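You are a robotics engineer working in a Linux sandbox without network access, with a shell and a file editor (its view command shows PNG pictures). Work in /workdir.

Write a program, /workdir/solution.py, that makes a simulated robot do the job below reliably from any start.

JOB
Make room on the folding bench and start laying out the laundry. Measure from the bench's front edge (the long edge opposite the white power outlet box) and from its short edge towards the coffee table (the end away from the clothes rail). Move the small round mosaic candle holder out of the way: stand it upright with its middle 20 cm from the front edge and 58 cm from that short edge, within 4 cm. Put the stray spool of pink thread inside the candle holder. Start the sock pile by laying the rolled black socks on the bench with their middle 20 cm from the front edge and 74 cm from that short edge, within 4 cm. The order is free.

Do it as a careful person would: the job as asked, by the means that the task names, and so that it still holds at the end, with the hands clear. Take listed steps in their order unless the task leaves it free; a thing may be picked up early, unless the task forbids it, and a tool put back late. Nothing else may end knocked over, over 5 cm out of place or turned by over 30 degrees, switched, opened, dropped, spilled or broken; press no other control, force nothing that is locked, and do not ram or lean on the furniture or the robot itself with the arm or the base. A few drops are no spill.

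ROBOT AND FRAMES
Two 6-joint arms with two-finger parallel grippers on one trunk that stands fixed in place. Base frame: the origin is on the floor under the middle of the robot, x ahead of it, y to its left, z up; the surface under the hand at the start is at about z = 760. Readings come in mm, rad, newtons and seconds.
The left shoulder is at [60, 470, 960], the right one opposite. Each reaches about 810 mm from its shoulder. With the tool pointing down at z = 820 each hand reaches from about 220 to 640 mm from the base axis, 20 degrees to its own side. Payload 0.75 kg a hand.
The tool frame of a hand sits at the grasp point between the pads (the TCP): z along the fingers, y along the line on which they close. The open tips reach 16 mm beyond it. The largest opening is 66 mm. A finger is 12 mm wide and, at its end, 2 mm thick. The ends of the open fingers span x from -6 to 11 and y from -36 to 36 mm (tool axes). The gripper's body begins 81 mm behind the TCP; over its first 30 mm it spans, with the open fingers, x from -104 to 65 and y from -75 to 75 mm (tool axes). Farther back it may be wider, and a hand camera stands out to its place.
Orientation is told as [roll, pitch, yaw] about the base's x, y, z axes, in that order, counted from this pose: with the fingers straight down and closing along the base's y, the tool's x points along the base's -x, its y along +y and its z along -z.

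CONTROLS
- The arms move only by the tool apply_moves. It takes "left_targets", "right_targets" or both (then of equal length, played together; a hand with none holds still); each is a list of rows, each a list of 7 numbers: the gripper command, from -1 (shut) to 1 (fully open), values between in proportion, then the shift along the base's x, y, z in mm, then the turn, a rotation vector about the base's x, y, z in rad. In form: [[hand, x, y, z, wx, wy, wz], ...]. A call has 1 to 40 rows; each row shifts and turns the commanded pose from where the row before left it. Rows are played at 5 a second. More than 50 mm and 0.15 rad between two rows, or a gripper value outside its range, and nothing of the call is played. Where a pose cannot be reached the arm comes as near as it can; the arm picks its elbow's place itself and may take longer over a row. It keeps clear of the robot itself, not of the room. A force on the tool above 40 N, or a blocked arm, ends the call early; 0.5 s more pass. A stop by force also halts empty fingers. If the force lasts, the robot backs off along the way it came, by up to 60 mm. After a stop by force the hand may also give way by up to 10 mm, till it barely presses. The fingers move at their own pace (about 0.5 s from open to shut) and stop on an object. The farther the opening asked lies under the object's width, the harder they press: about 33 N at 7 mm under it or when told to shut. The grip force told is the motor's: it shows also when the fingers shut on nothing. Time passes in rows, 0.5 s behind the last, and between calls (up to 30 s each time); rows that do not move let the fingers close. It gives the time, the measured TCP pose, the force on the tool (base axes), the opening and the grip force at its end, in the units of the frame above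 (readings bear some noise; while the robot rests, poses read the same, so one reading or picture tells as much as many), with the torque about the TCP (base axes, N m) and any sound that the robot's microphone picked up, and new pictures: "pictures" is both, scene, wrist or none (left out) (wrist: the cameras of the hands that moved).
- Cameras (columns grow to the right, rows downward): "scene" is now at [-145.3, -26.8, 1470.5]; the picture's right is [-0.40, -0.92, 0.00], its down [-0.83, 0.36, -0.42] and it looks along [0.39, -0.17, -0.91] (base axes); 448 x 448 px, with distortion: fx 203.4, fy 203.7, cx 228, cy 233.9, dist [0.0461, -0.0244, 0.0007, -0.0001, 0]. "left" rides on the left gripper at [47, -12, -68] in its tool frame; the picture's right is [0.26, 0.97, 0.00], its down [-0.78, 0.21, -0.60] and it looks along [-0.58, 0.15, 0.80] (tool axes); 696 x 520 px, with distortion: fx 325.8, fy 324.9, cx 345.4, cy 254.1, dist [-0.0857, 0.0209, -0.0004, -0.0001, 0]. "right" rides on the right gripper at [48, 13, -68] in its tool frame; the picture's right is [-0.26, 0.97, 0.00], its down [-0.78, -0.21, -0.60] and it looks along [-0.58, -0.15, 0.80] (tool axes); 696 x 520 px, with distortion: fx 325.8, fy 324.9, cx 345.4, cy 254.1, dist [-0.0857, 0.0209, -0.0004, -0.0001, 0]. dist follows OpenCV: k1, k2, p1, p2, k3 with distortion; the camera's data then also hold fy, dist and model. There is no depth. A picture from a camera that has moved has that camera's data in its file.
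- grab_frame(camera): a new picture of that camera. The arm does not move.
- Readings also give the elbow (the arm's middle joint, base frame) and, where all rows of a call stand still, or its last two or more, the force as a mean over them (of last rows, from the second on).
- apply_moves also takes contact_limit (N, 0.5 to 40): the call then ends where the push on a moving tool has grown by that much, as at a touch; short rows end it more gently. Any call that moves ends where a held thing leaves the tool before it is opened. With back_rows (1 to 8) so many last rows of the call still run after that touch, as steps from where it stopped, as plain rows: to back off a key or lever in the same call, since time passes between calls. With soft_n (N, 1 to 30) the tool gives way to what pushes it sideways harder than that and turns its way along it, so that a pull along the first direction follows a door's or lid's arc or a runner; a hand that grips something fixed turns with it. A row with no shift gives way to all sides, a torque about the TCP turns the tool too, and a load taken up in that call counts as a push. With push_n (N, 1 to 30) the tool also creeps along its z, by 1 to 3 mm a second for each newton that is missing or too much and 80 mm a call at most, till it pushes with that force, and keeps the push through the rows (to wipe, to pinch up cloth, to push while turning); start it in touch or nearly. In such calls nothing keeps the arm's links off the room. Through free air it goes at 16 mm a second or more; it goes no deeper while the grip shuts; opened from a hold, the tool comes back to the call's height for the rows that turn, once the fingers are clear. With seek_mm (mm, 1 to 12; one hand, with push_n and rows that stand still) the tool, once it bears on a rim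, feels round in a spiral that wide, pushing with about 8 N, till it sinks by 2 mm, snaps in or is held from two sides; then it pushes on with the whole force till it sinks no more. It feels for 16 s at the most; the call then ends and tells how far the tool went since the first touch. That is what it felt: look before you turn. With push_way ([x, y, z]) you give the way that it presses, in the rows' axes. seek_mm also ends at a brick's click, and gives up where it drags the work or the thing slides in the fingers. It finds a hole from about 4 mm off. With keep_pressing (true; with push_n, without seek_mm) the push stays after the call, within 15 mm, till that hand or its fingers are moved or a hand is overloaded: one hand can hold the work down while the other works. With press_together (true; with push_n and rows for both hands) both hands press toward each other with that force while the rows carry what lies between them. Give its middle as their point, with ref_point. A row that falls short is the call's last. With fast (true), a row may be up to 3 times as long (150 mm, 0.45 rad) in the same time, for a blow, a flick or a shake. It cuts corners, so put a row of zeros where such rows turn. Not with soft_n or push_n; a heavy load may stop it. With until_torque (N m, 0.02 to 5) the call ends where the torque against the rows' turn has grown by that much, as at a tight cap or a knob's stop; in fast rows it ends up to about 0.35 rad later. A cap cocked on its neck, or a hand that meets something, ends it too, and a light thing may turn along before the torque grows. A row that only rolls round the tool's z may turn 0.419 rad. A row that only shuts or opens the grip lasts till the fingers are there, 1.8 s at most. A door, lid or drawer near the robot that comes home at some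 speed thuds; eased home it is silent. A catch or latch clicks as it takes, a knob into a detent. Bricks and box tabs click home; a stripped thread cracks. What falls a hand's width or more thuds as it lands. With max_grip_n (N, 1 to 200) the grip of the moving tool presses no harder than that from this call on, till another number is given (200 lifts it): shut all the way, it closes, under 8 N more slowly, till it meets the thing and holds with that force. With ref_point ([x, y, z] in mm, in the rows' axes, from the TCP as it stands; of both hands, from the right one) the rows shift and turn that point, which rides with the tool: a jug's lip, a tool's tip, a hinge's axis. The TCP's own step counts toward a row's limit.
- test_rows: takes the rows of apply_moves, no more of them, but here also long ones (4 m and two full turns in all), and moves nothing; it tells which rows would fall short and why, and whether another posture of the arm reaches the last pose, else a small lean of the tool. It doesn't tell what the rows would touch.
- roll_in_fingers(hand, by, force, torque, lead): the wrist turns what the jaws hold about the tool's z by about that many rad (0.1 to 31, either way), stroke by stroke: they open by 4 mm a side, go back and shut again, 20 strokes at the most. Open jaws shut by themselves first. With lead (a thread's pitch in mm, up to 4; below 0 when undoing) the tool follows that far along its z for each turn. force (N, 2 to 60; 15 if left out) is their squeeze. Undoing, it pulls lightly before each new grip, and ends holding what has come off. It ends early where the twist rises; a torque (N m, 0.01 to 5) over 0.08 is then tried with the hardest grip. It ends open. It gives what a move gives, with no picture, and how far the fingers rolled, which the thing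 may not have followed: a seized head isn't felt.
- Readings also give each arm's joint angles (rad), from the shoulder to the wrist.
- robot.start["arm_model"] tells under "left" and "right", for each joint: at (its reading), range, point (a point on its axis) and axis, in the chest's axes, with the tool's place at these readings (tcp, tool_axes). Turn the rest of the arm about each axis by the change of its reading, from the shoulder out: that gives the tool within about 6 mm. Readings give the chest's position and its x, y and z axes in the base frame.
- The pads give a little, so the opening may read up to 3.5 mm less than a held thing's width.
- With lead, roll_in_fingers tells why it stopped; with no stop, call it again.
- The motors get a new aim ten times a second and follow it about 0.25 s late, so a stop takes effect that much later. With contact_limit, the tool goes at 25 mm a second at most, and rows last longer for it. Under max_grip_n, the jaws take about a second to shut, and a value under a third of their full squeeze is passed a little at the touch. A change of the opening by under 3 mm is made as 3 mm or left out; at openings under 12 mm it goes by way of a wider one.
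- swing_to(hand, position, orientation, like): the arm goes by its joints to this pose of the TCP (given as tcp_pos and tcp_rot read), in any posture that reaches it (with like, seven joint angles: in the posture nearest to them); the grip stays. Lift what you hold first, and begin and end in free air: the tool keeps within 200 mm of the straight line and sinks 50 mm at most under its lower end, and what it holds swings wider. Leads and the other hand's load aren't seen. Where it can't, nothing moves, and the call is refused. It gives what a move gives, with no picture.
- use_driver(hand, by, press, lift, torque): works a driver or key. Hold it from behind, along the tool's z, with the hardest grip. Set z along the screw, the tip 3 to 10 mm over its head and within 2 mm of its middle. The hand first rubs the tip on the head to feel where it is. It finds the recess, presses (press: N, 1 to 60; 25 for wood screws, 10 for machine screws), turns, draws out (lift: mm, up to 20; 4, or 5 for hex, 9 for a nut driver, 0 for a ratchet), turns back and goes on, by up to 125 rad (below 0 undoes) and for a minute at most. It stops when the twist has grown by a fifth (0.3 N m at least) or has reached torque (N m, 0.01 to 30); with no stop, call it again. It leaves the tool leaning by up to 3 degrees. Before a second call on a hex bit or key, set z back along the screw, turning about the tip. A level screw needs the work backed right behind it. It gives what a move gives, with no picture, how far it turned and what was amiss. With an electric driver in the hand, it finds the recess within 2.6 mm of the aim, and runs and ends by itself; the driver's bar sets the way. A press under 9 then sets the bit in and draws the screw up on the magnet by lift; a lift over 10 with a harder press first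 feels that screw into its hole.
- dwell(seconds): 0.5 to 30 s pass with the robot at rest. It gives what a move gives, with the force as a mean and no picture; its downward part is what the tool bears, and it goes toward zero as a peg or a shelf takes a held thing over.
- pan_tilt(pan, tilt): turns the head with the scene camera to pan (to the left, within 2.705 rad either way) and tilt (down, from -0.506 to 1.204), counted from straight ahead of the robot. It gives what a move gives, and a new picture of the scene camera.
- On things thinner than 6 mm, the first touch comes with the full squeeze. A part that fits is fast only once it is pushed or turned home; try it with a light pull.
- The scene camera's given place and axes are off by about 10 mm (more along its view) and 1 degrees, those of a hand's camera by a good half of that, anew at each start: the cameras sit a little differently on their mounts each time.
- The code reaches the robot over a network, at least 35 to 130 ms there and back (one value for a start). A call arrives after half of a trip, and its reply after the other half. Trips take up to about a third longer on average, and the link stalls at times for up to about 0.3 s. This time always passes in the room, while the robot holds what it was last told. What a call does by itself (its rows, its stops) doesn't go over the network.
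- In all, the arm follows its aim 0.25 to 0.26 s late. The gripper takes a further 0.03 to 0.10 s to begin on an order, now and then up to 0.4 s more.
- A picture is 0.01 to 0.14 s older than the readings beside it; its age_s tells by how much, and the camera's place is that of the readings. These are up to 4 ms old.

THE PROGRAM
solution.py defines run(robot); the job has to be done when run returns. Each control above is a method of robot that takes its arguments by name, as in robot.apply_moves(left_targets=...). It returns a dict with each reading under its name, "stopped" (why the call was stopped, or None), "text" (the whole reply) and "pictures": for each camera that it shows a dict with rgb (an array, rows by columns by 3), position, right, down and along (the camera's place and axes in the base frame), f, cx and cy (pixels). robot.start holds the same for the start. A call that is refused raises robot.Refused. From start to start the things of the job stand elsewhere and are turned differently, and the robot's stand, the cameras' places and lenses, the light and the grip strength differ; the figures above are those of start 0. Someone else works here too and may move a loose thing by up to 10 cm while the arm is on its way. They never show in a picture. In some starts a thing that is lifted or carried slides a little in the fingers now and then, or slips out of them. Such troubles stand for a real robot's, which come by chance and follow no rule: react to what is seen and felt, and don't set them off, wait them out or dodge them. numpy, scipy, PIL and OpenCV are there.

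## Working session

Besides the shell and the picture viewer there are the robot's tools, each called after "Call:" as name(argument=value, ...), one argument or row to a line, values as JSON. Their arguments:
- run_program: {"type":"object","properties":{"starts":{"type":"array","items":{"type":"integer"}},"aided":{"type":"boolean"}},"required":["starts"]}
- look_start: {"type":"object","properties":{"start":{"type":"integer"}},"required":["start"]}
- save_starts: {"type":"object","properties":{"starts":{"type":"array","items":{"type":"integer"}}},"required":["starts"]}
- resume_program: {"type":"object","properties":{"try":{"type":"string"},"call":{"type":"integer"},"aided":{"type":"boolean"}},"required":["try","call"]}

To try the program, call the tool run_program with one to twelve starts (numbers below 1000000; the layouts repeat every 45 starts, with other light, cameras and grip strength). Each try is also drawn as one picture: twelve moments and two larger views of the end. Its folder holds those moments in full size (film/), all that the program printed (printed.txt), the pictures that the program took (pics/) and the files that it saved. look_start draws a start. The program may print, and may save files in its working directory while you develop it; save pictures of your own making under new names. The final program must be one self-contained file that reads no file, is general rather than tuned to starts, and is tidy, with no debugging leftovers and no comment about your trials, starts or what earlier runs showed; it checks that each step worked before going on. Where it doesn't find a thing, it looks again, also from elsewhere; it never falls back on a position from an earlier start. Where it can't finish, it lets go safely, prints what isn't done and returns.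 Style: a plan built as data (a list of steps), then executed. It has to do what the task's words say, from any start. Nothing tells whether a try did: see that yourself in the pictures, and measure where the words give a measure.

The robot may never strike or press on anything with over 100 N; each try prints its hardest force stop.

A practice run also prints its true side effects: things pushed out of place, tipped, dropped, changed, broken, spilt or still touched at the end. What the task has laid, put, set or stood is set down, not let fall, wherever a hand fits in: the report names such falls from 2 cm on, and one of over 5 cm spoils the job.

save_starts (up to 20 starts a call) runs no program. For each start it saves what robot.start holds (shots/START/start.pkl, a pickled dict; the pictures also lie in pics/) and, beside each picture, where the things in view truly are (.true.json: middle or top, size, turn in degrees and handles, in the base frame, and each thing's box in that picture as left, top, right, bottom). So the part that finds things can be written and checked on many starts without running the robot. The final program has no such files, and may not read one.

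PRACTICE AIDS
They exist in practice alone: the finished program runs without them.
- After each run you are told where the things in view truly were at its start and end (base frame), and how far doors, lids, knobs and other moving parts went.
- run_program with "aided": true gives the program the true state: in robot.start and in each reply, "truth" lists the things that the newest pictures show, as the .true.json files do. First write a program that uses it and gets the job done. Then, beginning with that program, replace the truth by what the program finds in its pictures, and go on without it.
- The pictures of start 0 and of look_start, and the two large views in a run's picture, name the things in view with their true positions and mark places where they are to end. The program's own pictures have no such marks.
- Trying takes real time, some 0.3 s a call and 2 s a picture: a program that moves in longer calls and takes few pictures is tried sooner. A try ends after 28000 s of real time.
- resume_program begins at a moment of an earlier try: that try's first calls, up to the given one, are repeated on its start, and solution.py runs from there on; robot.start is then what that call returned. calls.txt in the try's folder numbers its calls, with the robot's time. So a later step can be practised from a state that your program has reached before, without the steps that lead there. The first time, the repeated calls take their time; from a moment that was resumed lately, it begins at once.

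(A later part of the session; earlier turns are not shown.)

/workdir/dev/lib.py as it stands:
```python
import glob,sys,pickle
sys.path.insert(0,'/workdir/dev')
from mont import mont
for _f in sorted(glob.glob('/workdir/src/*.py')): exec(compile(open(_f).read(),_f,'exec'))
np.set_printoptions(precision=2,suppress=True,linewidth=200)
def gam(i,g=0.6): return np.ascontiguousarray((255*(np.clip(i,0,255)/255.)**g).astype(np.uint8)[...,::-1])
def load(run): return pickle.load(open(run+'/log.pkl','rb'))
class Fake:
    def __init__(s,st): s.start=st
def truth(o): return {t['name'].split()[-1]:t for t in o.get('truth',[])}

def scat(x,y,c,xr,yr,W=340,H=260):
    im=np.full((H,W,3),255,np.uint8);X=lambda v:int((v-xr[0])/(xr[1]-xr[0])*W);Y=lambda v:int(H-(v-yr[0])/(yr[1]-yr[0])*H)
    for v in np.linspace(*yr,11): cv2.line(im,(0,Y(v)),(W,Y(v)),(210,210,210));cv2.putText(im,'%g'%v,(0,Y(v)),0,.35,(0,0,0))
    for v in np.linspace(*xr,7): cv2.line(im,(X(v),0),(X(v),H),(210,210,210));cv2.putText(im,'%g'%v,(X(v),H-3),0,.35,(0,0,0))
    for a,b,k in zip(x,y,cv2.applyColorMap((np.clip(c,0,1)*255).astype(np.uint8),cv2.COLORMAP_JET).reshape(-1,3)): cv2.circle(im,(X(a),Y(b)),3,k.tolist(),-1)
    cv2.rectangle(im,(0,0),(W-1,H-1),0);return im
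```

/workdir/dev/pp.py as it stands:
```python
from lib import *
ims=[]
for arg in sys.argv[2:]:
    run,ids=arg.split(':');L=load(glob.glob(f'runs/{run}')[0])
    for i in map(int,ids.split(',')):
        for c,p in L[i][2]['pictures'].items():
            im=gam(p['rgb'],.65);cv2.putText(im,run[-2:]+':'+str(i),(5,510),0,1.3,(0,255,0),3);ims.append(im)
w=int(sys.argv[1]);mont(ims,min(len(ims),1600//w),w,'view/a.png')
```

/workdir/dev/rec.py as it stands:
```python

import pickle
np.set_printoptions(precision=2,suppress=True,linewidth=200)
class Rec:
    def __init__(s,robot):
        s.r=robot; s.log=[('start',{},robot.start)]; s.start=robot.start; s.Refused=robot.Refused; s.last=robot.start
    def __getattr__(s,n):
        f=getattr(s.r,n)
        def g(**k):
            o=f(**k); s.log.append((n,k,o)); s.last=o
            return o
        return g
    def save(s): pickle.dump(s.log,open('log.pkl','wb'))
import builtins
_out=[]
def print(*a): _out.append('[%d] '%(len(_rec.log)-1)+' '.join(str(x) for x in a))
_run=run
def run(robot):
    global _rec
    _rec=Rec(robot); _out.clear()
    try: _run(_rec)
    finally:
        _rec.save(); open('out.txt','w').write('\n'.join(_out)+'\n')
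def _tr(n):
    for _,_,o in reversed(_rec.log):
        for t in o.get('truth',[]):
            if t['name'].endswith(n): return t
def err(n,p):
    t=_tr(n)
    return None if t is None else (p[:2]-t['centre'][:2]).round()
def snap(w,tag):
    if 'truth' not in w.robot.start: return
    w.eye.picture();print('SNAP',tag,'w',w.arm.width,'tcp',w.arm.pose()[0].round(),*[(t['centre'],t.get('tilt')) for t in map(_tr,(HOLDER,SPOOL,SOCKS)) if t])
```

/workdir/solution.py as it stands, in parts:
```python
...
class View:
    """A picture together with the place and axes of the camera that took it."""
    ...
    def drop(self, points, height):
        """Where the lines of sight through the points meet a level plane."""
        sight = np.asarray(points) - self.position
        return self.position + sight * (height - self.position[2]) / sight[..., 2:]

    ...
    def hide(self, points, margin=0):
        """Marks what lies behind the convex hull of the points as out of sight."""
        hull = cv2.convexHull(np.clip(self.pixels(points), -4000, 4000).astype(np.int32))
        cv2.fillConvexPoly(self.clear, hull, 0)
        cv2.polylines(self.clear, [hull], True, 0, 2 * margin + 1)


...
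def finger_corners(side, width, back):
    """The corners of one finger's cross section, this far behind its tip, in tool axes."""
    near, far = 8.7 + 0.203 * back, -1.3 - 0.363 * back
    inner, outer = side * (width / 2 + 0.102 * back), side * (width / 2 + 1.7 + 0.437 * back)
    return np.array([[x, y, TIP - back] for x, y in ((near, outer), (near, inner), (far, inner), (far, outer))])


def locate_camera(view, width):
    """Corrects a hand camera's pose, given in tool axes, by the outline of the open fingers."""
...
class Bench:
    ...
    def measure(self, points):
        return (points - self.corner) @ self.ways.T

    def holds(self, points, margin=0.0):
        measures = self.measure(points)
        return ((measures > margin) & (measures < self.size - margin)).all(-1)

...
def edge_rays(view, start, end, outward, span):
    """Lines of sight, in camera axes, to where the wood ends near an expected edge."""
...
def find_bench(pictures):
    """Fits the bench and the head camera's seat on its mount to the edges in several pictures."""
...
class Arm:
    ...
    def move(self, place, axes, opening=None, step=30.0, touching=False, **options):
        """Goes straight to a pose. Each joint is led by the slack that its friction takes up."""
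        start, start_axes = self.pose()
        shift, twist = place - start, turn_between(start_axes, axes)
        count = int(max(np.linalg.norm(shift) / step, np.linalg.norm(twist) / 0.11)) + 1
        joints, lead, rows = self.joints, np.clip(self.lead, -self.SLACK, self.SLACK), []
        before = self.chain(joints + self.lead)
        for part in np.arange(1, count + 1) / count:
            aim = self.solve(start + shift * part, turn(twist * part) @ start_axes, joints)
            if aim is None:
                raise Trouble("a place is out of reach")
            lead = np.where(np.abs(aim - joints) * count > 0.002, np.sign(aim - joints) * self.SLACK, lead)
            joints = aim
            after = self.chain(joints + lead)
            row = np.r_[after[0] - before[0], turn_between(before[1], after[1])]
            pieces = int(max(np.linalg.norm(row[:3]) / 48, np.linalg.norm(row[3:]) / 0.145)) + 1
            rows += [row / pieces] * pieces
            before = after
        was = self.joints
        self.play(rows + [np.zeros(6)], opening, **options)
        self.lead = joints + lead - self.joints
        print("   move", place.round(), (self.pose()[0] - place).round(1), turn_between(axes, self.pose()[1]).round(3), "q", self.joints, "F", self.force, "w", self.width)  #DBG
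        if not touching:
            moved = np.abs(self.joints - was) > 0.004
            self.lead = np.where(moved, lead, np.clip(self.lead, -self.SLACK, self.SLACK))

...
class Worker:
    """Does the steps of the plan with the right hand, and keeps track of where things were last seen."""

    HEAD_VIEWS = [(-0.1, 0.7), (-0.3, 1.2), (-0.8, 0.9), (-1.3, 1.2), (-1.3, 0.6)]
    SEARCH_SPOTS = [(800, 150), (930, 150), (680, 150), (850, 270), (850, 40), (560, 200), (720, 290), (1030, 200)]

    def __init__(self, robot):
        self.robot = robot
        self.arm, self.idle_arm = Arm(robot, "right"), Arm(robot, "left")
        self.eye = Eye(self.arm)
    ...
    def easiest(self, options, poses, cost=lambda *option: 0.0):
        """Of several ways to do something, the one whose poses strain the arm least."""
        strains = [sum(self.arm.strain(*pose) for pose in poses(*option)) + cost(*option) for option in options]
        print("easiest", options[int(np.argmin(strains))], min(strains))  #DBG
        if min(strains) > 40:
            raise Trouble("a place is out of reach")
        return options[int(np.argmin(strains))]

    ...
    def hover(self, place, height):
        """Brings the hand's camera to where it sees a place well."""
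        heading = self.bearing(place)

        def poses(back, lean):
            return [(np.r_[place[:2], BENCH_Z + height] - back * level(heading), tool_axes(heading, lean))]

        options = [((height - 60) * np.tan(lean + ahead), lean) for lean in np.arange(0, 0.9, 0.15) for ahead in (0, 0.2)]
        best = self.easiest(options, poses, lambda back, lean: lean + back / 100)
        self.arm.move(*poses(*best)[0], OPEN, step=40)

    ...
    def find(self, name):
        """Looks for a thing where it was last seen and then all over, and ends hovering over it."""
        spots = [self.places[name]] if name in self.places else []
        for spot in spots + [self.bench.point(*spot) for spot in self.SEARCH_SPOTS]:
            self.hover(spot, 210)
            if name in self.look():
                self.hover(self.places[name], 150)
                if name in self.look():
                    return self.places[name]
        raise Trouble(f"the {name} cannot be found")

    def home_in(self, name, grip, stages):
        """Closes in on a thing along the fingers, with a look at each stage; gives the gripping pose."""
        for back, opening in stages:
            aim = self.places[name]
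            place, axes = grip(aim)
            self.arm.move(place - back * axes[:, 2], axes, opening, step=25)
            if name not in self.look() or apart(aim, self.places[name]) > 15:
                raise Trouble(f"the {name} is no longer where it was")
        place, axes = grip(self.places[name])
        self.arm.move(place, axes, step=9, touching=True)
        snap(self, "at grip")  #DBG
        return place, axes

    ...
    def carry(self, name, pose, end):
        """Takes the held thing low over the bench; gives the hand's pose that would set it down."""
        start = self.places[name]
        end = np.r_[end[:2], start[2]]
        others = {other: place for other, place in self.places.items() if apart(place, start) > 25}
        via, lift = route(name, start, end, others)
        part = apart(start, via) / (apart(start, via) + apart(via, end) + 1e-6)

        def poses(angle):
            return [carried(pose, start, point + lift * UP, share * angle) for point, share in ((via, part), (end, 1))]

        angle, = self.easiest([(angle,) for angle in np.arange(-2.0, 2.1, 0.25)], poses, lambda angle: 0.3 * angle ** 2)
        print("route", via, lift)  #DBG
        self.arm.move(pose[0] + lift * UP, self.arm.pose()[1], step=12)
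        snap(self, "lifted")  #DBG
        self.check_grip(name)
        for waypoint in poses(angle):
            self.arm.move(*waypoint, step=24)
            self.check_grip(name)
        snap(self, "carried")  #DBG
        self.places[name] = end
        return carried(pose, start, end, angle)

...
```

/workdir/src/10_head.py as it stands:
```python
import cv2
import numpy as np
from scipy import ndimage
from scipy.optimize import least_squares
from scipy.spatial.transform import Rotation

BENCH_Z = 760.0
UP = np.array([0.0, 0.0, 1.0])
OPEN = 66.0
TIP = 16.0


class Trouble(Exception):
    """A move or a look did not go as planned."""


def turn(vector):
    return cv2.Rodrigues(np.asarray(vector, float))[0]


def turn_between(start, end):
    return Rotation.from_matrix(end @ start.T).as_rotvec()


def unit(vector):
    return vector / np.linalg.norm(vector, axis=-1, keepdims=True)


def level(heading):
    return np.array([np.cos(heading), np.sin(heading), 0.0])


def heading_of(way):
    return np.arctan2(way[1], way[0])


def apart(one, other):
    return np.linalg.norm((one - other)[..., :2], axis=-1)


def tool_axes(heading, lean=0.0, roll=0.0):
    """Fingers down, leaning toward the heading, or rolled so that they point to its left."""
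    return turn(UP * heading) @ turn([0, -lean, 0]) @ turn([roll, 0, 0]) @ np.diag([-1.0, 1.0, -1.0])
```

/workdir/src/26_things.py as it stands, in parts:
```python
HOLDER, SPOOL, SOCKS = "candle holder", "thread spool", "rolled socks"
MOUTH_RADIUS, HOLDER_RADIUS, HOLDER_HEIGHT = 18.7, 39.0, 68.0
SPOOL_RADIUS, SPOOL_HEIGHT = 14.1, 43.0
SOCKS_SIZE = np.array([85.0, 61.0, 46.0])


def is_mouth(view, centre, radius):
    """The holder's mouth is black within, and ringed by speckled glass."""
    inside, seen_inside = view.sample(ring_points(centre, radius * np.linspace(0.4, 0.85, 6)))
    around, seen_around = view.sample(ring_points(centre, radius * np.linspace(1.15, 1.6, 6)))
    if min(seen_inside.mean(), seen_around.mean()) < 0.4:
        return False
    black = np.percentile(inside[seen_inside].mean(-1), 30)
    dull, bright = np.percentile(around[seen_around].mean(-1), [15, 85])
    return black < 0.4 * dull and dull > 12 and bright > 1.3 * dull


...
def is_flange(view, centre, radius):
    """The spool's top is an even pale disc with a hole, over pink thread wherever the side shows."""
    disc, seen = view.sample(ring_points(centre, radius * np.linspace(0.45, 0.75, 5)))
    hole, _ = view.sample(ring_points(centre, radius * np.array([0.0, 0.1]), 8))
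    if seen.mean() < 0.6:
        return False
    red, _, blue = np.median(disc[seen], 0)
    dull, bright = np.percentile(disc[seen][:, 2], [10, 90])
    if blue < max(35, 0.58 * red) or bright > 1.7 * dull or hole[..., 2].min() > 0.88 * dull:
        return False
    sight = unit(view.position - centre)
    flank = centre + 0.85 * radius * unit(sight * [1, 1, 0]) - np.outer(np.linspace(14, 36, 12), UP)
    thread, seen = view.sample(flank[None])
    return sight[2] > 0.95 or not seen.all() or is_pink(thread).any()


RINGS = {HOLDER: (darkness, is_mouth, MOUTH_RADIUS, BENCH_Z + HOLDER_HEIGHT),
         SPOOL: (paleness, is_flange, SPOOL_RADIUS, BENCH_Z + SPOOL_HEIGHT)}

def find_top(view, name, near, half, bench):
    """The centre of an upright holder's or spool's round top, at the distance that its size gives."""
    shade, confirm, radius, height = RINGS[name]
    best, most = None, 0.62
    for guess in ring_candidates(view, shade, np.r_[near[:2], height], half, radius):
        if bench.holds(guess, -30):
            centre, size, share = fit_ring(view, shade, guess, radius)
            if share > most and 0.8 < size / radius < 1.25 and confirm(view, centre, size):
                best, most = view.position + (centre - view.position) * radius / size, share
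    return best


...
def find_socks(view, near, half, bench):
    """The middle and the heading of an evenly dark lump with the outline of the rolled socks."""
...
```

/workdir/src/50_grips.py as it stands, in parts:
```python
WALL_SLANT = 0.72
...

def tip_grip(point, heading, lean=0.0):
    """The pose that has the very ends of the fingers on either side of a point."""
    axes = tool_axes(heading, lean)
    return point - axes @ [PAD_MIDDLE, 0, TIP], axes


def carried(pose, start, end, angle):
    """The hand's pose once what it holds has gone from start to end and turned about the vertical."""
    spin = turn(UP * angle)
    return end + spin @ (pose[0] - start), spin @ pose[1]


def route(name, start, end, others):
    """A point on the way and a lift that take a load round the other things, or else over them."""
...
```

View /workdir/view/a.png

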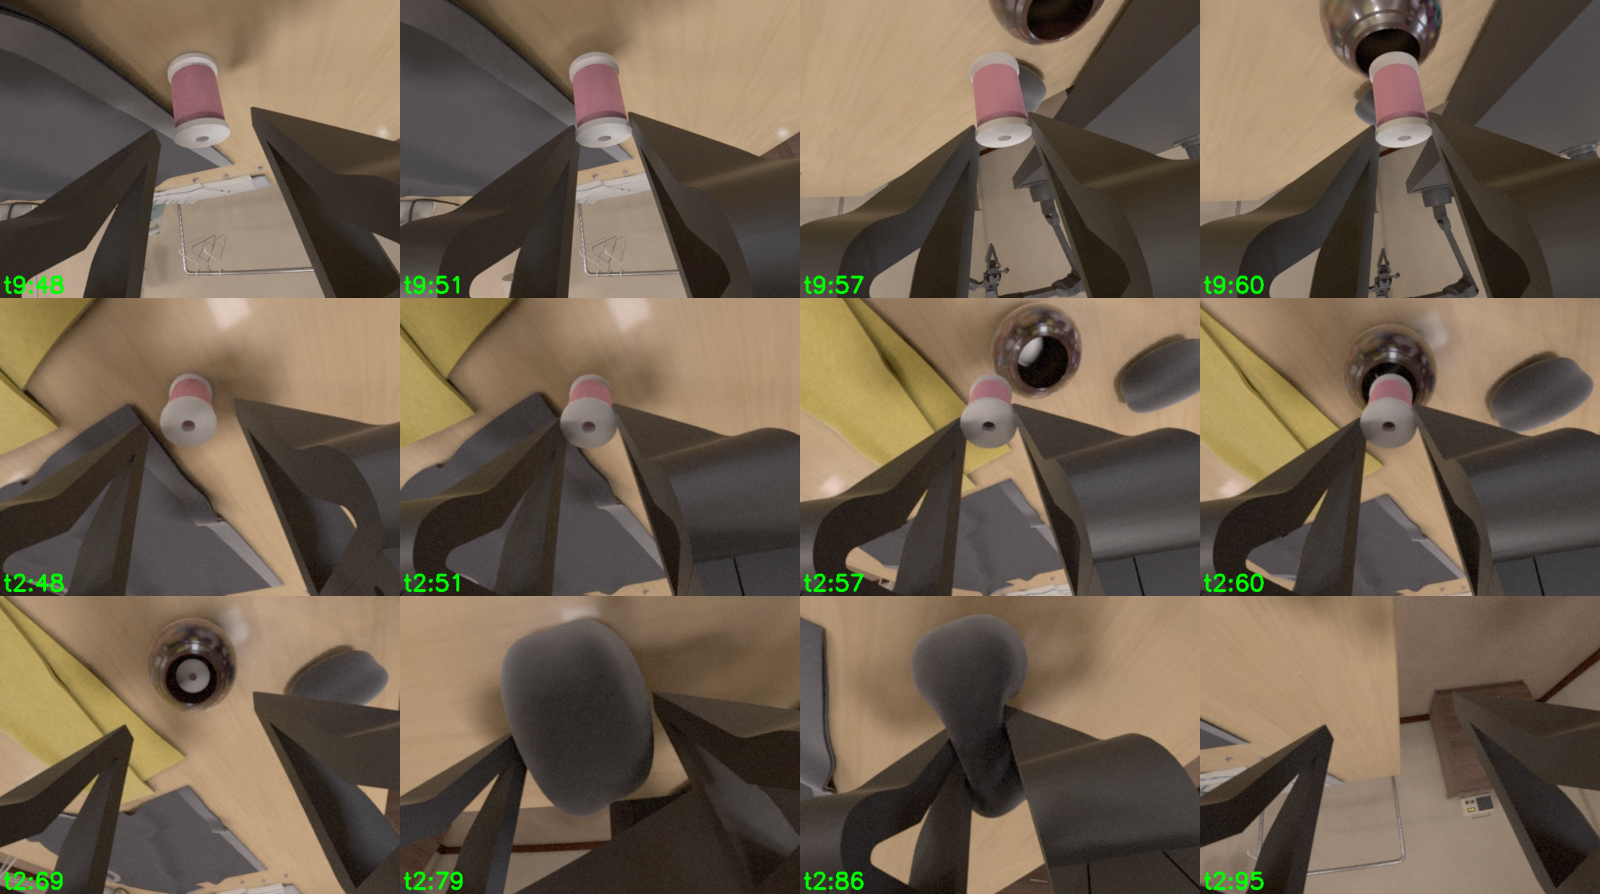

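```bash
cd /workdir && python3 dev/pp.py 400 008_start2:71,38,13,9 008_start9:71,38 008_start0:93,67
```

```text
(no output)
```

View /workdir/view/a.png

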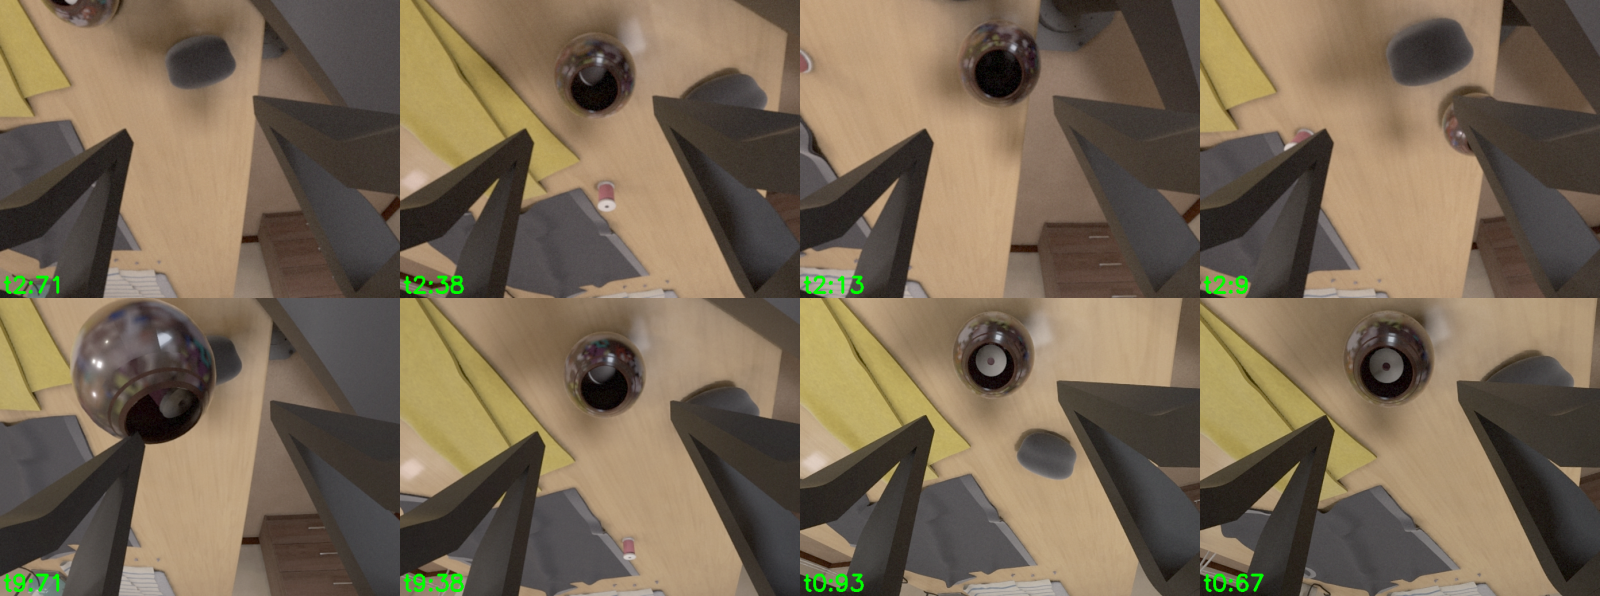

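```bash
cd /workdir && cat > src/30_arm.py <<'EOF'
class Arm:
    """One arm, steered by its joint readings and what is known of their offsets."""

    JOINTS = [0, 1, 3, 4, 5, 6]
    SPAN, HAND_LENGTH, ELBOW_CRANK = 606.0, 200.0, 0.2

    def __init__(self, robot, side):
        self.robot, self.side = robot, side
        model = robot.start["arm_model"][side]
        chest = np.array(robot.start["chest position"])
        self.points = np.array(model["point"])[self.JOINTS] + chest
        self.axes = unit(np.array(model["axis"])[self.JOINTS])
        self.zero = np.array(model["at"])[self.JOINTS]
        self.limits = np.array(model["range"])[self.JOINTS]
        self.zero_place = np.array(model["tcp"]) + chest
        self.zero_axes = Rotation.from_matrix(np.transpose(model["tool_axes"])).as_matrix()
        self.shoulder = self.points[1]
        self.offsets, self.lead = np.zeros(6), np.zeros(6)
        self.opening = OPEN
        self.read(robot.start)

    def read(self, reply):
        self.joints = np.array(reply[self.side + "_joint angles"])[self.JOINTS]
        self.width = reply[self.side + "_width"]
        self.force = np.array(reply[self.side + "_wrist_force"])  #DBG

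    def chain(self, joints):
        """The tool's place, its axes and the Jacobian at these joint angles."""
        rotation, shift = np.eye(3), np.zeros(3)
        points, axes = [], []
        for point, axis, angle in zip(self.points, self.axes, joints - self.zero):
            points.append(rotation @ point + shift)
            axes.append(rotation @ axis)
            rotation = rotation @ turn(axis * angle)
            shift = points[-1] - rotation @ point
        place = rotation @ self.zero_place + shift
        jacobian = np.vstack([np.cross(axes, place - np.array(points)).T, np.transpose(axes)])
        return place, rotation @ self.zero_axes, jacobian

    def pose(self):
        return self.chain(self.joints + self.offsets)[:2]

    def solve(self, place, axes, joints):
        """The joint readings for a pose, nearest to the given ones."""
        weight = np.array([1, 1, 1, 200, 200, 200.0])
        for _ in range(40):
            at, now, jacobian = self.chain(joints + self.offsets)
            miss = np.r_[place - at, turn_between(now, axes)] * weight
            if np.linalg.norm(miss) < 0.1:
                return joints
            jacobian = jacobian * weight[:, None]
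            change = np.linalg.solve(jacobian.T @ jacobian + 30 * np.eye(6), jacobian.T @ miss)
            joints = joints + change * min(1, 0.3 / np.abs(change).max())
        raise Trouble("a place is out of reach")

    def strain(self, place, axes):
        """How awkward a pose is: a stretched elbow makes friction read as force, and a straight wrist spins."""
        way = place - self.HAND_LENGTH * axes[:, 2] - self.shoulder
        if np.linalg.norm(way) > self.SPAN:
            return np.inf
        waist, rise, fold = heading_of(way), np.arcsin(unit(way)[2]), np.arccos(np.linalg.norm(way) / self.SPAN)
        forearm = turn(UP * waist) @ turn([0, fold - rise, 0])
        twist, bend, roll = Rotation.from_matrix(forearm.T @ axes @ tool_axes(0, np.pi / 2).T).as_euler("XYX")
        elbow = 2 * fold + self.ELBOW_CRANK
        joints = np.array([waist, np.pi / 2 - rise - fold - self.ELBOW_CRANK, elbow, twist, bend, roll])
        room = np.minimum(joints - self.limits[:, 0], self.limits[:, 1] - joints).min()
        shortfalls = [(1.3 - elbow) / 0.2, (0.65 - bend) / 0.2, (0.2 - room) / 0.06]
        return np.sum(np.maximum(shortfalls, 0) ** 2) + (twist / 1.5) ** 4 + (roll / 2) ** 2

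    def give(self, place):
        """The slack that friction takes up in each joint, and the sag; both grow with the reach."""
        reach = apart(place, self.shoulder) / 1000
        slack = np.array([2.5, 8.5 + 31 * reach, 7.5, 2.0, 3.5, 3.0]) / 1000
        return slack, np.array([0, 0.1 * reach, 0, 0, 0, 0])

    def move(self, place, axes, opening=None, step=30.0, touching=False):
        """Goes straight to a pose, with each joint's command leading it by its slack."""
        start, start_axes = self.pose()
        shift, twist = place - start, turn_between(start_axes, axes)
        count = int(max(np.linalg.norm(shift) / step, np.linalg.norm(twist) / 0.11)) + 1
        slack, sag = self.give(start)
        was, joints, lead, rows = self.joints, self.joints, np.clip(self.lead, -slack, slack), []
        before = self.chain(joints + self.lead - sag)
        for part in np.arange(1, count + 1) / count:
            aim = self.solve(start + shift * part, turn(twist * part) @ start_axes, joints)
            slack, sag = self.give(start + shift * part)
            joints, lead = aim, np.where(np.abs(aim - joints) * count > 0.002, np.sign(aim - joints) * slack, lead)
            after = self.chain(joints + lead - sag)
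            row = np.r_[after[0] - before[0], turn_between(before[1], after[1])]
            pieces = int(max(np.linalg.norm(row[:3]) / 48, np.linalg.norm(row[3:]) / 0.145)) + 1
            rows += [row / pieces] * pieces
            before = after
        self.play(rows + [np.zeros(6)], opening)
        self.lead = joints + lead - self.joints
        print("   move", place.round(), (self.pose()[0] - place).round(1), turn_between(axes, self.pose()[1]).round(3), "q", self.joints, "F", self.force, "w", self.width)  #DBG
        if not touching:
            self.lead = np.where(np.abs(self.joints - was) > 0.004, lead, np.clip(self.lead, -slack, slack))

    def play(self, rows, opening, **options):
        self.opening = self.opening if opening is None else opening
        grip = float(np.clip(2 * self.opening / OPEN - 1, -1, 1))
        for first in range(0, len(rows), 40):
            targets = [[grip, *map(float, row)] for row in rows[first:first + 40]]
            reply = self.robot.apply_moves(**{self.side + "_targets": targets}, **options)
            self.read(reply)
            if reply["stopped"]:
                self.lead = np.zeros(6)
                raise Trouble(f"the arm was stopped ({reply['stopped']})")

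    def jaws(self, opening, rows=3, **options):
        self.play([np.zeros(6)] * rows, opening, **options)

    def lower(self, place, axes, heights):
        """Steps down through heights over a place till something bears the hand; gives the height reached."""
        for height in heights:
            self.move(place + height * UP, axes, step=8, touching=height != heights[0])
            reached = self.pose()[0][2] - place[2]
            if reached > height + 3.5 and height != heights[0]:
                self.move(*self.pose(), touching=True)
                break
        return reached

    def draw_back(self, distance):
        place, axes = self.pose()
        self.move(place - distance * axes[:, 2], axes, step=12)


EOF
cat > src/40_eye.py <<'EOF'
class Eye:
    """A hand camera. Its sightings of round tops and of the bench's edge also tell how the joints read wrong."""

    SPREAD = np.radians([1.5, 0.6, 0.8, 3.0, 2.0, 2.5])

    def __init__(self, arm, bench):
        self.arm, self.bench = arm, bench
        view = View(arm.robot.start["pictures"][arm.side])
        self.mount = (view.position - arm.zero_place) @ arm.zero_axes, arm.zero_axes.T @ view.axes
        self.marks, self.latest, self.sightings, self.edge_sightings = [], {}, [], []

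    def picture(self):
        return self.arm.robot.grab_frame(camera=self.arm.side)["pictures"][self.arm.side]

    def find_mount(self, pictures):
        blend = dict(pictures[0], rgb=np.mean([picture["rgb"] for picture in pictures], 0))
        mount = locate_camera(View(blend, *self.mount), self.arm.width)
        self.mount = mount or self.mount
        return mount is not None

    def seat(self, joints):
        place, axes, _ = self.arm.chain(joints)
        return place + axes @ self.mount[0], axes @ self.mount[1]

    def view(self, picture):
        view = View(picture, *self.seat(self.arm.joints + self.arm.offsets))
        place, axes = self.arm.pose()
        for side in (-1, 1):
            view.hide(place + np.vstack([finger_corners(side, self.arm.width, back) for back in (0, 70)]) @ axes.T, 2)
        return view

    def adjust(self, marks, sightings):
        """Fits the joints' offsets and the places of the sighted tops to all that has been seen."""
        def misfit(guess):
            gaps = [guess[:6] / self.SPREAD]
            for mark, joints, seen in sightings:
                position, axes = self.seat(joints + guess[:6])
                expected = (np.r_[guess[6:].reshape(-1, 2)[mark], marks[mark][2]] - position) @ axes
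                distance = np.linalg.norm(seen)
                gaps.append(np.cross(expected, seen / distance) / (0.3 + distance / 250))
                gaps.append([np.arcsinh((np.linalg.norm(expected) - distance) / (distance / 105) ** 2)])
            for joints, rays in self.edge_sightings:
                position, axes = self.seat(joints + guess[:6])
                normal = unit(np.cross(self.bench.corner - position, self.bench.ways[0]))
                gaps.append(np.arcsinh(rays @ axes.T @ normal / 0.012))
            return np.concatenate(gaps)

        guess = np.r_[self.arm.offsets, np.ravel([mark[:2] for mark in marks])]
        return least_squares(misfit, guess, x_scale=np.r_[self.SPREAD, [10] * 2 * len(marks)], max_nfev=8)

    def note_edge(self, view):
        """Takes in the stretch of the bench's front edge that a view shows."""
        along, across = self.bench.measure(view.position)
        rays = edge_rays(view, self.bench.point(along - 100, 0), self.bench.point(along + 350, 0),
                         -self.bench.ways[1], 20 if self.edge_sightings else 45)
        if across < 20 or len(rays) < 16:
            return
        along, across = self.bench.measure(view.drop(view.position + rays @ view.axes.T, BENCH_Z)).T
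        rays = rays[np.abs(np.polyval(siegelslopes(across, along)[:2], along) - across) < 1.5]
        if len(rays) >= 16:
            self.edge_sightings = self.edge_sightings[-7:] + [(self.arm.joints, rays[[1, -2]])]
            self.arm.offsets = self.adjust(self.marks, self.sightings).x[:6]
            print("edge", len(rays), np.median(across).round(1), np.degrees(self.arm.offsets))  #DBG

    def note_top(self, name, seen):
        """Takes in a sighting of a round top, given in camera axes, and tells where that top is."""
        height = BENCH_Z + HEIGHT[name]
        position, axes = self.seat(self.arm.joints + self.arm.offsets)
        moved = self.marks + [np.r_[(position + axes @ seen)[:2], height]], len(self.marks), 9.0
        options = [moved] + ([(self.marks, self.latest[name], 0.0)] if name in self.latest else [])
        fits = [(self.adjust(marks, self.sightings + [(mark, self.arm.joints, seen)]), marks, mark, doubt)
                for marks, mark, doubt in options]
        fit, marks, mark, _ = min(fits, key=lambda option: option[0].cost + option[3])
        self.sightings = self.sightings[-24:] + [(mark, self.arm.joints, seen)]
        self.marks = [np.r_[spot, old[2]] for spot, old in zip(fit.x[6:].reshape(-1, 2), marks)]
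        self.latest[name], self.arm.offsets = mark, fit.x[:6]
        position, axes = self.seat(self.arm.joints + self.arm.offsets)
        sight = axes @ seen
        print("note", name, mark, [round(f[0].cost, 1) for f in fits], np.degrees(fit.x[:6]), position + sight)  #DBG
        return position + sight * (height - position[2]) / sight[2]


EOF
python3 - <<'EOF'
s=open('src/10_head.py').read()
s=s.replace("import Rotation\n","import Rotation\nfrom scipy.stats import siegelslopes\n").replace("import cv2\n","from collections import namedtuple\n\nimport cv2\n")
open('src/10_head.py','w').write(s)
s=open('src/26_things.py').read()
s='''HOLDER, SPOOL, SOCKS = "candle holder", "thread spool", "rolled socks"
SOCKS_SIZE = np.array([85.0, 61.0, 46.0])
RADIUS = {HOLDER: 39.0, SPOOL: 14.1, SOCKS: SOCKS_SIZE[0] / 2}
HEIGHT = {HOLDER: 68.0, SPOOL: 43.0, SOCKS: SOCKS_SIZE[2]}
MOUTH_RADIUS = 18.7
'''+s[s.index("\n\ndef is_mouth"):]
s=s.replace("np.linspace(0.4, 0.85, 6)","np.linspace(0.5, 0.9, 6)").replace("mean(-1), 30)","mean(-1), 20)").replace("max(35, 0.58 * red)","max(20, 0.58 * red)")
s=s.replace('''RINGS = {HOLDER: (darkness, is_mouth, MOUTH_RADIUS, BENCH_Z + HOLDER_HEIGHT),
         SPOOL: (paleness, is_flange, SPOOL_RADIUS, BENCH_Z + SPOOL_HEIGHT)}''','''RINGS = {HOLDER: (darkness, is_mouth, MOUTH_RADIUS), SPOOL: (paleness, is_flange, RADIUS[SPOOL])}''')
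s=s.replace("shade, confirm, radius, height = RINGS[name]","shade, confirm, radius = RINGS[name]").replace("np.r_[near[:2], height], half, radius","np.r_[near[:2], BENCH_Z + HEIGHT[name]], half, radius")
s=s.replace("if bench.holds(guess, -30):","if bench.holds(guess) and np.linalg.norm(guess - view.position) < 420:")
open('src/26_things.py','w').write(s)
s=open('src/50_grips.py').read()
s='''WALL_SLANT = 0.75
PAD_MIDDLE = 3.5
SPOOL_BITE = 7.0
CARRY_HEIGHT = 28.0

Handling = namedtuple("Handling", "squeeze least_width release_width")
HANDLING = {HOLDER: Handling(200, 1.2, 12.0), SPOOL: Handling(200, 15.0, 44.0), SOCKS: Handling(14, 8.0, OPEN)}


def wall_grip(mouth, azimuth, side, slant):
    """The holder is wider than the jaws, so they pinch its sloping wall with one finger in the mouth.

    The more the fingers slant, the less deep they fit in, and the closer to the wall the inner one must keep.
    """
    axes = tool_axes(azimuth + side * np.pi / 2, roll=-side * slant)
    depth, aside = 26 - 17 * slant, 8 * slant - 4.5
    return mouth + 20.5 * level(azimuth) - UP + axes @ [-PAD_MIDDLE, -side * aside, depth - TIP], axes


'''+s[s.index("def tip_grip"):]
open('src/50_grips.py','w').write(s)
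EOF
cat > src/60_work.py <<'EOF'
class Worker:
    """Does the steps of the plan with the right hand, and keeps track of where things were last seen."""

    HEAD_VIEWS = np.array([(-0.1, 0.7), (-0.3, 1.2), (-0.8, 0.9), (-1.3, 1.2), (-1.3, 0.6)])
    BARE_SPOTS = [(700, 120), (600, 150), (800, 100), (500, 150)]
    SEARCH_SPOTS = [(800, 150), (930, 150), (680, 150), (850, 270), (850, 40), (560, 200), (700, 300), (1030, 200)]

    def __init__(self, robot):
        self.robot = robot
        self.arm, self.idle_arm = Arm(robot, "right"), Arm(robot, "left")
        self.bench = self.eye = self.held = None
        self.head_pictures = []
        self.camera_seated = False
        self.places = {}
        self.socks_heading = 0.0

    # Moving about

    def bearing(self, place):
        return heading_of(place - self.arm.shoulder)

    def easiest(self, options, poses, cost):
        """Of several ways to do something, the one whose poses strain the arm least."""
        strains = [sum(self.arm.strain(*pose) for pose in poses(*option)) + cost(*option) for option in options]
        print("easiest", np.array(options[int(np.argmin(strains))]), round(min(strains), 1))  #DBG
        if min(strains) > 40:
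            raise Trouble("a place is out of reach")
        return options[int(np.argmin(strains))]

    def hover(self, place, height):
        """Brings the hand's camera to where it sees a place well."""
        heading = self.bearing(place)

        def poses(back, lean):
            return [(np.r_[place[:2], BENCH_Z + height] - back * level(heading), tool_axes(heading, lean))]

        options = [((height - 60) * np.tan(lean + ahead), lean)
                   for lean in np.arange(0, 1.0, 0.15) for ahead in (0, 0.2)]
        best = self.easiest(options, poses, lambda back, lean: lean + back / 100)
        self.rise()
        self.arm.move(*poses(*best)[0], OPEN, step=40)

    def rise(self):
        """Draws the hand back along its fingers till it is over everything on the bench."""
        place, axes = self.arm.pose()
        if place[2] < BENCH_Z + 110:
            self.arm.draw_back(min((BENCH_Z + 125 - place[2]) / -axes[2, 2], 130))

    def clear_hands(self):
        self.rise()
        self.arm.move(np.array([300.0, -300.0, 1080.0]), tool_axes(0.5), OPEN, step=40)
        if self.idle_arm.pose()[0][1] < 400:
            self.idle_arm.move(np.array([330.0, 450.0, 1060.0]), tool_axes(0), step=40)

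    def hands_are_clear(self):
        return self.arm.pose()[0][2] > 1060 and self.idle_arm.pose()[0][1] > 400

    # Looking

    def measure_bench(self):
        """Looks over the bench with the head camera, from slightly other angles each time."""
        for pan, tilt in self.HEAD_VIEWS - 0.02 * len(self.head_pictures):
            self.head_pictures.append(self.robot.pan_tilt(pan=float(pan), tilt=float(tilt))["pictures"]["scene"])
        self.bench = find_bench(self.head_pictures)

    def bench_is_measured(self):
        return self.bench is not None

    def seat_camera(self):
        """Finds how the hand's camera sits, by the fingers as they show against the wood."""
        self.eye, pictures = Eye(self.arm, self.bench), []
        for spot in self.BARE_SPOTS:
            self.hover(self.bench.point(*spot), 170)
            pictures.append(self.eye.picture())
            if self.eye.find_mount(pictures):
                self.camera_seated = True
                self.look(pictures[-1])
                return

    def camera_is_seated(self):
        return self.camera_seated

    def look(self, picture=None):
        """Notes every thing that the hand's camera shows, and gives their names."""
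        picture = picture or self.eye.picture()
        self.eye.note_edge(self.eye.view(picture))
        view = self.eye.view(picture)
        near = view.drop(view.position + view.rays([view.lens[0, 2], 150])[0], BENCH_Z + 40)
        half = min(1.2 * np.linalg.norm(near - view.position), 320)
        seen = set()
        for name in RINGS:
            top = find_top(view, name, near, half, self.bench) if name != self.held else None
            if top is not None:
                inside = name == SPOOL and self.is_near(HOLDER, top, 25)
                self.places[name] = top if inside else self.eye.note_top(name, (top - view.position) @ view.axes)
                seen.add(name)
        socks = find_socks(self.eye.view(picture), near, half, self.bench)
        if socks and not self.is_near(HOLDER, socks[0], 55):
            self.places[SOCKS], self.socks_heading = socks
            seen.add(SOCKS)
        print("seen", *[(n, self.places[n].round(), err(n, self.places[n])) for n in seen])  #DBG
        return seen

    def is_near(self, name, place, distance):
        return name in self.places and apart(self.places[name], place) < distance

    def find_things(self):
        for spot in self.SEARCH_SPOTS:
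            self.hover(self.bench.point(*spot), 210)
            self.look()
            if self.things_are_found():
                return

    def things_are_found(self):
        return len(self.places) == len(HANDLING)

    def find(self, name):
        """Looks for a thing where it was last seen and then all over, and ends hovering over it."""
        def is_there():
            self.hover(self.places[name], 150)
            return name in self.look()

        spots = [self.places[name]] if name in self.places else []
        if spots and is_there():
            return self.places[name]
        for spot in spots + [self.bench.point(*spot) for spot in self.SEARCH_SPOTS]:
            self.hover(spot, 210)
            if name in self.look() and is_there():
                return self.places[name]
        raise Trouble(f"the {name} cannot be found")

    # Handling

    def pick(self, name, grip, stages):
        """Closes in on a thing along the fingers, with a look at each stage, and grips it."""
        for back, opening in stages:
            aim = self.places[name]
            place, axes = grip(aim)
            self.arm.move(place - back * axes[:, 2], axes, opening, step=25)
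            if name not in self.look() or not self.is_near(name, aim, 6 + back / 5):
                raise Trouble(f"the {name} is no longer where it was")
        place, axes = grip(self.places[name])
        self.arm.move(place, axes, step=9, touching=True)
        snap(self, "at grip")  #DBG
        if np.linalg.norm(self.arm.pose()[0] - place) > 9:
            raise Trouble(f"the fingers do not get round the {name}")
        self.arm.jaws(0, rows=5, max_grip_n=HANDLING[name].squeeze)
        self.held, self.grip_height = name, self.arm.pose()[0][2]
        self.check_grip()

    def check_grip(self):
        if self.arm.width < HANDLING[self.held].least_width:
            raise Trouble(f"the {self.held} is not in the fingers")

    def carry(self, pose, end):
        """Takes the held thing low over the bench; gives the hand's pose that would set it down."""
        start = self.places[self.held]
        end = np.r_[end[:2], start[2]]
        others = {name: place for name, place in self.places.items() if apart(place, start) > 25}
        via, lift = route(self.held, start, end, others)
        legs = [(via, apart(start, via) / (apart(start, via) + apart(via, end) + 1e-6)), (end, 1.0)]

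        def poses(angle):
            return [carried(pose, start, point + lift * UP, share * angle) for point, share in legs]

        angle, = self.easiest(np.arange(-2.0, 2.1, 0.25)[:, None], poses, lambda angle: 0.3 * angle ** 2)
        print("route", via, lift)  #DBG
        self.arm.move(pose[0] + lift * UP, self.arm.pose()[1], step=12)
        snap(self, "lifted")  #DBG
        self.check_grip()
        for waypoint in poses(angle):
            self.arm.move(*waypoint, step=24)
            self.check_grip()
        snap(self, "carried")  #DBG
        self.places.update({name: np.r_[end[:2], place[2]] for name, place in self.places.items() if name not in others})
        return carried(pose, start, end, angle)

    def set_down(self, place, axes):
        self.arm.lower(place, axes, np.arange(18.0, -1 if self.held == SOCKS else -16, -3))
        snap(self, "down")  #DBG
        self.arm.jaws(HANDLING[self.held].release_width, max_grip_n=200)
        self.held = None
        snap(self, "open")  #DBG
        self.rise()

    def let_go(self):
        """After a mishap: sets down what is still held, and gets the hand out from among the things."""
        place, axes = self.arm.pose()
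        snap(self, "mishap")  #DBG
        if self.held:
            self.places[self.held] = np.r_[place[:2], self.places[self.held][2]]
            if self.arm.width >= HANDLING[self.held].least_width:
                self.set_down(np.r_[place[:2], self.grip_height], axes)
            self.held = None
        self.rise()

    # The job

    def is_at(self, name, *spot):
        """Whether a thing is seen, upright, well within the tolerance of its spot on the bench."""
        goal = self.bench.point(*spot)
        return self.is_near(name, goal, 60) and apart(self.find(name), goal) < 25

    def stand_holder(self, name, *spot):
        mouth = self.find(name)
        options = [(self.bearing(mouth) + swing, side, slant) for swing in np.arange(-2.0, 2.1, 0.25)
                   for side in (-1, 1) for slant in np.arange(0.58, 1.0, 0.06)]
        azimuth, side, slant = self.easiest(options, lambda *way: [wall_grip(mouth, *way)],
                                            lambda *way: 90 * (way[2] - 0.58) ** 2)
        self.pick(name, lambda top: wall_grip(top, azimuth, side, slant), [(65, 40), (36, 26 - 16 * slant)])
        hanging = self.arm.pose()[0], wall_grip(mouth, azimuth, side, WALL_SLANT)[1]
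        self.set_down(*self.carry(hanging, self.bench.point(*spot)))

    def put_spool(self):
        top = self.find(SPOOL)
        heading = self.bearing(top)
        lean, = self.easiest(np.arange(0, 1.1, 0.1)[:, None], lambda lean: [tip_grip(top + 30 * UP, heading, lean)],
                             lambda lean: 10 * lean)
        self.pick(SPOOL, lambda top: tip_grip(top - SPOOL_BITE * UP, heading, lean), [(50, 60), (20, 48)])
        top, (place, axes) = self.places[SPOOL], self.arm.pose()
        self.places[SPOOL] = top - axes[:, 1] * ((top - place) @ axes[:, 1])
        print("in hand", (top - place) @ axes)  #DBG
        mouth = self.places[HOLDER]
        place, axes = self.carry((place, axes), mouth + 85 * level(heading_of(top - mouth)))
        hold = place - self.places[SPOOL]
        above = HEIGHT[SPOOL] + 20
        self.arm.move(np.r_[place[:2], (mouth + hold)[2] + above], axes, step=20)
        self.arm.move(mouth + hold + above * axes[:, 2] / axes[2, 2] - 42 * axes[:, 1], axes, step=20)
        if HOLDER not in self.look():
            raise Trouble("the candle holder is no longer where it was")
        self.check_grip()
        level_with_rim = self.places[HOLDER] + hold
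        self.arm.move(level_with_rim + above * UP, axes, step=15)
        snap(self, "over")  #DBG
        if self.arm.lower(level_with_rim, axes, [54, 47, 42, 37, 24, 10, 4]) > 12:
            raise Trouble("the spool does not go into the candle holder")
        snap(self, "in")  #DBG
        for height in (4, 8, 12):
            self.arm.move(level_with_rim + height * UP, axes, 33, touching=True)
            self.arm.jaws(33)
            self.arm.jaws(18)
            if self.arm.width < 21:
                break
        self.held, self.places[SPOOL] = None, self.places[HOLDER]
        snap(self, "released")  #DBG
        self.rise()

    def spool_is_in(self):
        if HOLDER not in self.places or not self.is_near(SPOOL, self.places[HOLDER], 25):
            return False
        self.hover(self.places[HOLDER], 150)
        return {HOLDER, SPOOL} <= self.look() and self.is_near(SPOOL, self.places[HOLDER], 25)

    def lay_socks(self, name, *spot):
        middle = self.find(name)
        options = [(self.socks_heading + flip, lean) for flip in (0, np.pi) for lean in (0, 0.3, 0.6)]
        heading, lean = self.easiest(options, lambda *way: [tip_grip(middle, *way)], lambda heading, lean: 5 * lean)

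        def grip(middle):
            swing = (self.socks_heading - heading + np.pi / 2) % np.pi - np.pi / 2
            return tip_grip(middle - 15 * UP, heading + swing, lean)

        self.pick(name, grip, [(100, OPEN), (60, OPEN)])
        self.set_down(*self.carry(self.arm.pose(), self.bench.point(*spot)))


EOF
cat > src/70_plan.py <<'EOF'
Step = namedtuple("Step", "words act check arguments attempts vital")

PLAN = [
    Step("clear the view", Worker.clear_hands, Worker.hands_are_clear, (), 2, False),
    Step("measure the bench", Worker.measure_bench, Worker.bench_is_measured, (), 3, True),
    Step("calibrate the hand camera", Worker.seat_camera, Worker.camera_is_seated, (), 2, True),
    Step("find the things", Worker.find_things, Worker.things_are_found, (), 1, False),
    Step("stand the candle holder in its place", Worker.stand_holder, Worker.is_at, (HOLDER, 580, 200), 6, False),
    Step("put the spool into the candle holder", Worker.put_spool, Worker.spool_is_in, (), 6, False),
    Step("lay the socks in their place", Worker.lay_socks, Worker.is_at, (SOCKS, 740, 200), 6, False),
    Step("take the hands away", Worker.clear_hands, Worker.hands_are_clear, (), 2, False),
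]


def carry_out(worker, step):
    """Does a step over till its check holds, and tells whether it does."""
    for attempt in range(step.attempts + 1):
        try:
            worker.let_go()
            if step.check(worker, *step.arguments):
                return True
            if attempt < step.attempts:
                print("STEP", step.words)  #DBG
                step.act(worker, *step.arguments)
        except (Trouble, worker.robot.Refused) as trouble:
            print(f"While trying to {step.words}: {trouble}")
    return False


def run(robot):
    for number, step in enumerate(PLAN):
        worker = Worker(robot) if number == 0 else worker
        if not carry_out(worker, step):
            print("Not done:", step.words)
            if step.vital:
                return
EOF
sed -i 's/^        snap(self, "mishap")  #DBG/        if self.held: snap(self, "mishap")  #DBG/' src/60_work.py
cat > dev/build.sh <<'EOF'
cd /workdir; cat src/*.py dev/rec.py > solution.py && python3 -c "import solution"
EOF
python3 - <<'EOF'
s=open('/workdir/dev/rec.py').read()
s=s.replace("open('out.txt','w').write('\\n'.join(_out)+'\\n')","open('out.txt','w').write('\\n'.join(_out).replace('np.float64','').replace('array','')+'\\n')")
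open('/workdir/dev/rec.py','w').write(s)
EOF
sh dev/build.sh; cat > dev/t26.py <<'EOF'
from lib import *
a=Arm(Fake(load('runs/008_start0')[0][2]),'right')
for q in ([.7,.5,1.5,.6,1.,-.5],[.3,1.04,.89,-.9,.5,2]):
    place,axes,_=a.chain(np.array(q));way=place-200*axes[:,2]-a.shoulder
    waist, rise, fold = heading_of(way), np.arcsin(unit(way)[2]), np.arccos(np.linalg.norm(way) / 606)
    forearm = turn(UP * waist) @ turn([0, fold - rise, 0])
    print(q,np.r_[waist,np.pi/2-rise-fold-.2,2*fold+.2,Rotation.from_matrix(forearm.T @ axes @ tool_axes(0, np.pi / 2).T).as_euler("XYX")])
for side in(-1,1): print(wall_grip(np.zeros(3),0,side,.82))
EOF
python3 dev/t26.py; df -h . | tail -1; du -sh runs
```

```text
[0.7, 0.5, 1.5, 0.6, 1.0, -0.5] [ 0.7   0.49  1.51  0.6   1.01 -0.49]
[0.3, 1.04, 0.89, -0.9, 0.5, 2] [ 0.3   1.03  0.9  -0.9   0.5   2.  ]
(array([19.02, -3.5 ,  3.19]), array([[-0.  ,  0.68,  0.73],
       [ 1.  ,  0.  ,  0.  ],
       [ 0.  ,  0.73, -0.68]]))
(array([19.02,  3.5 ,  3.19]), array([[-0.  , -0.68,  0.73],
       [-1.  ,  0.  , -0.  ],
       [ 0.  , -0.73, -0.68]]))
/dev/vda        252G  2.4G   79G   3% /
834M	runs
```

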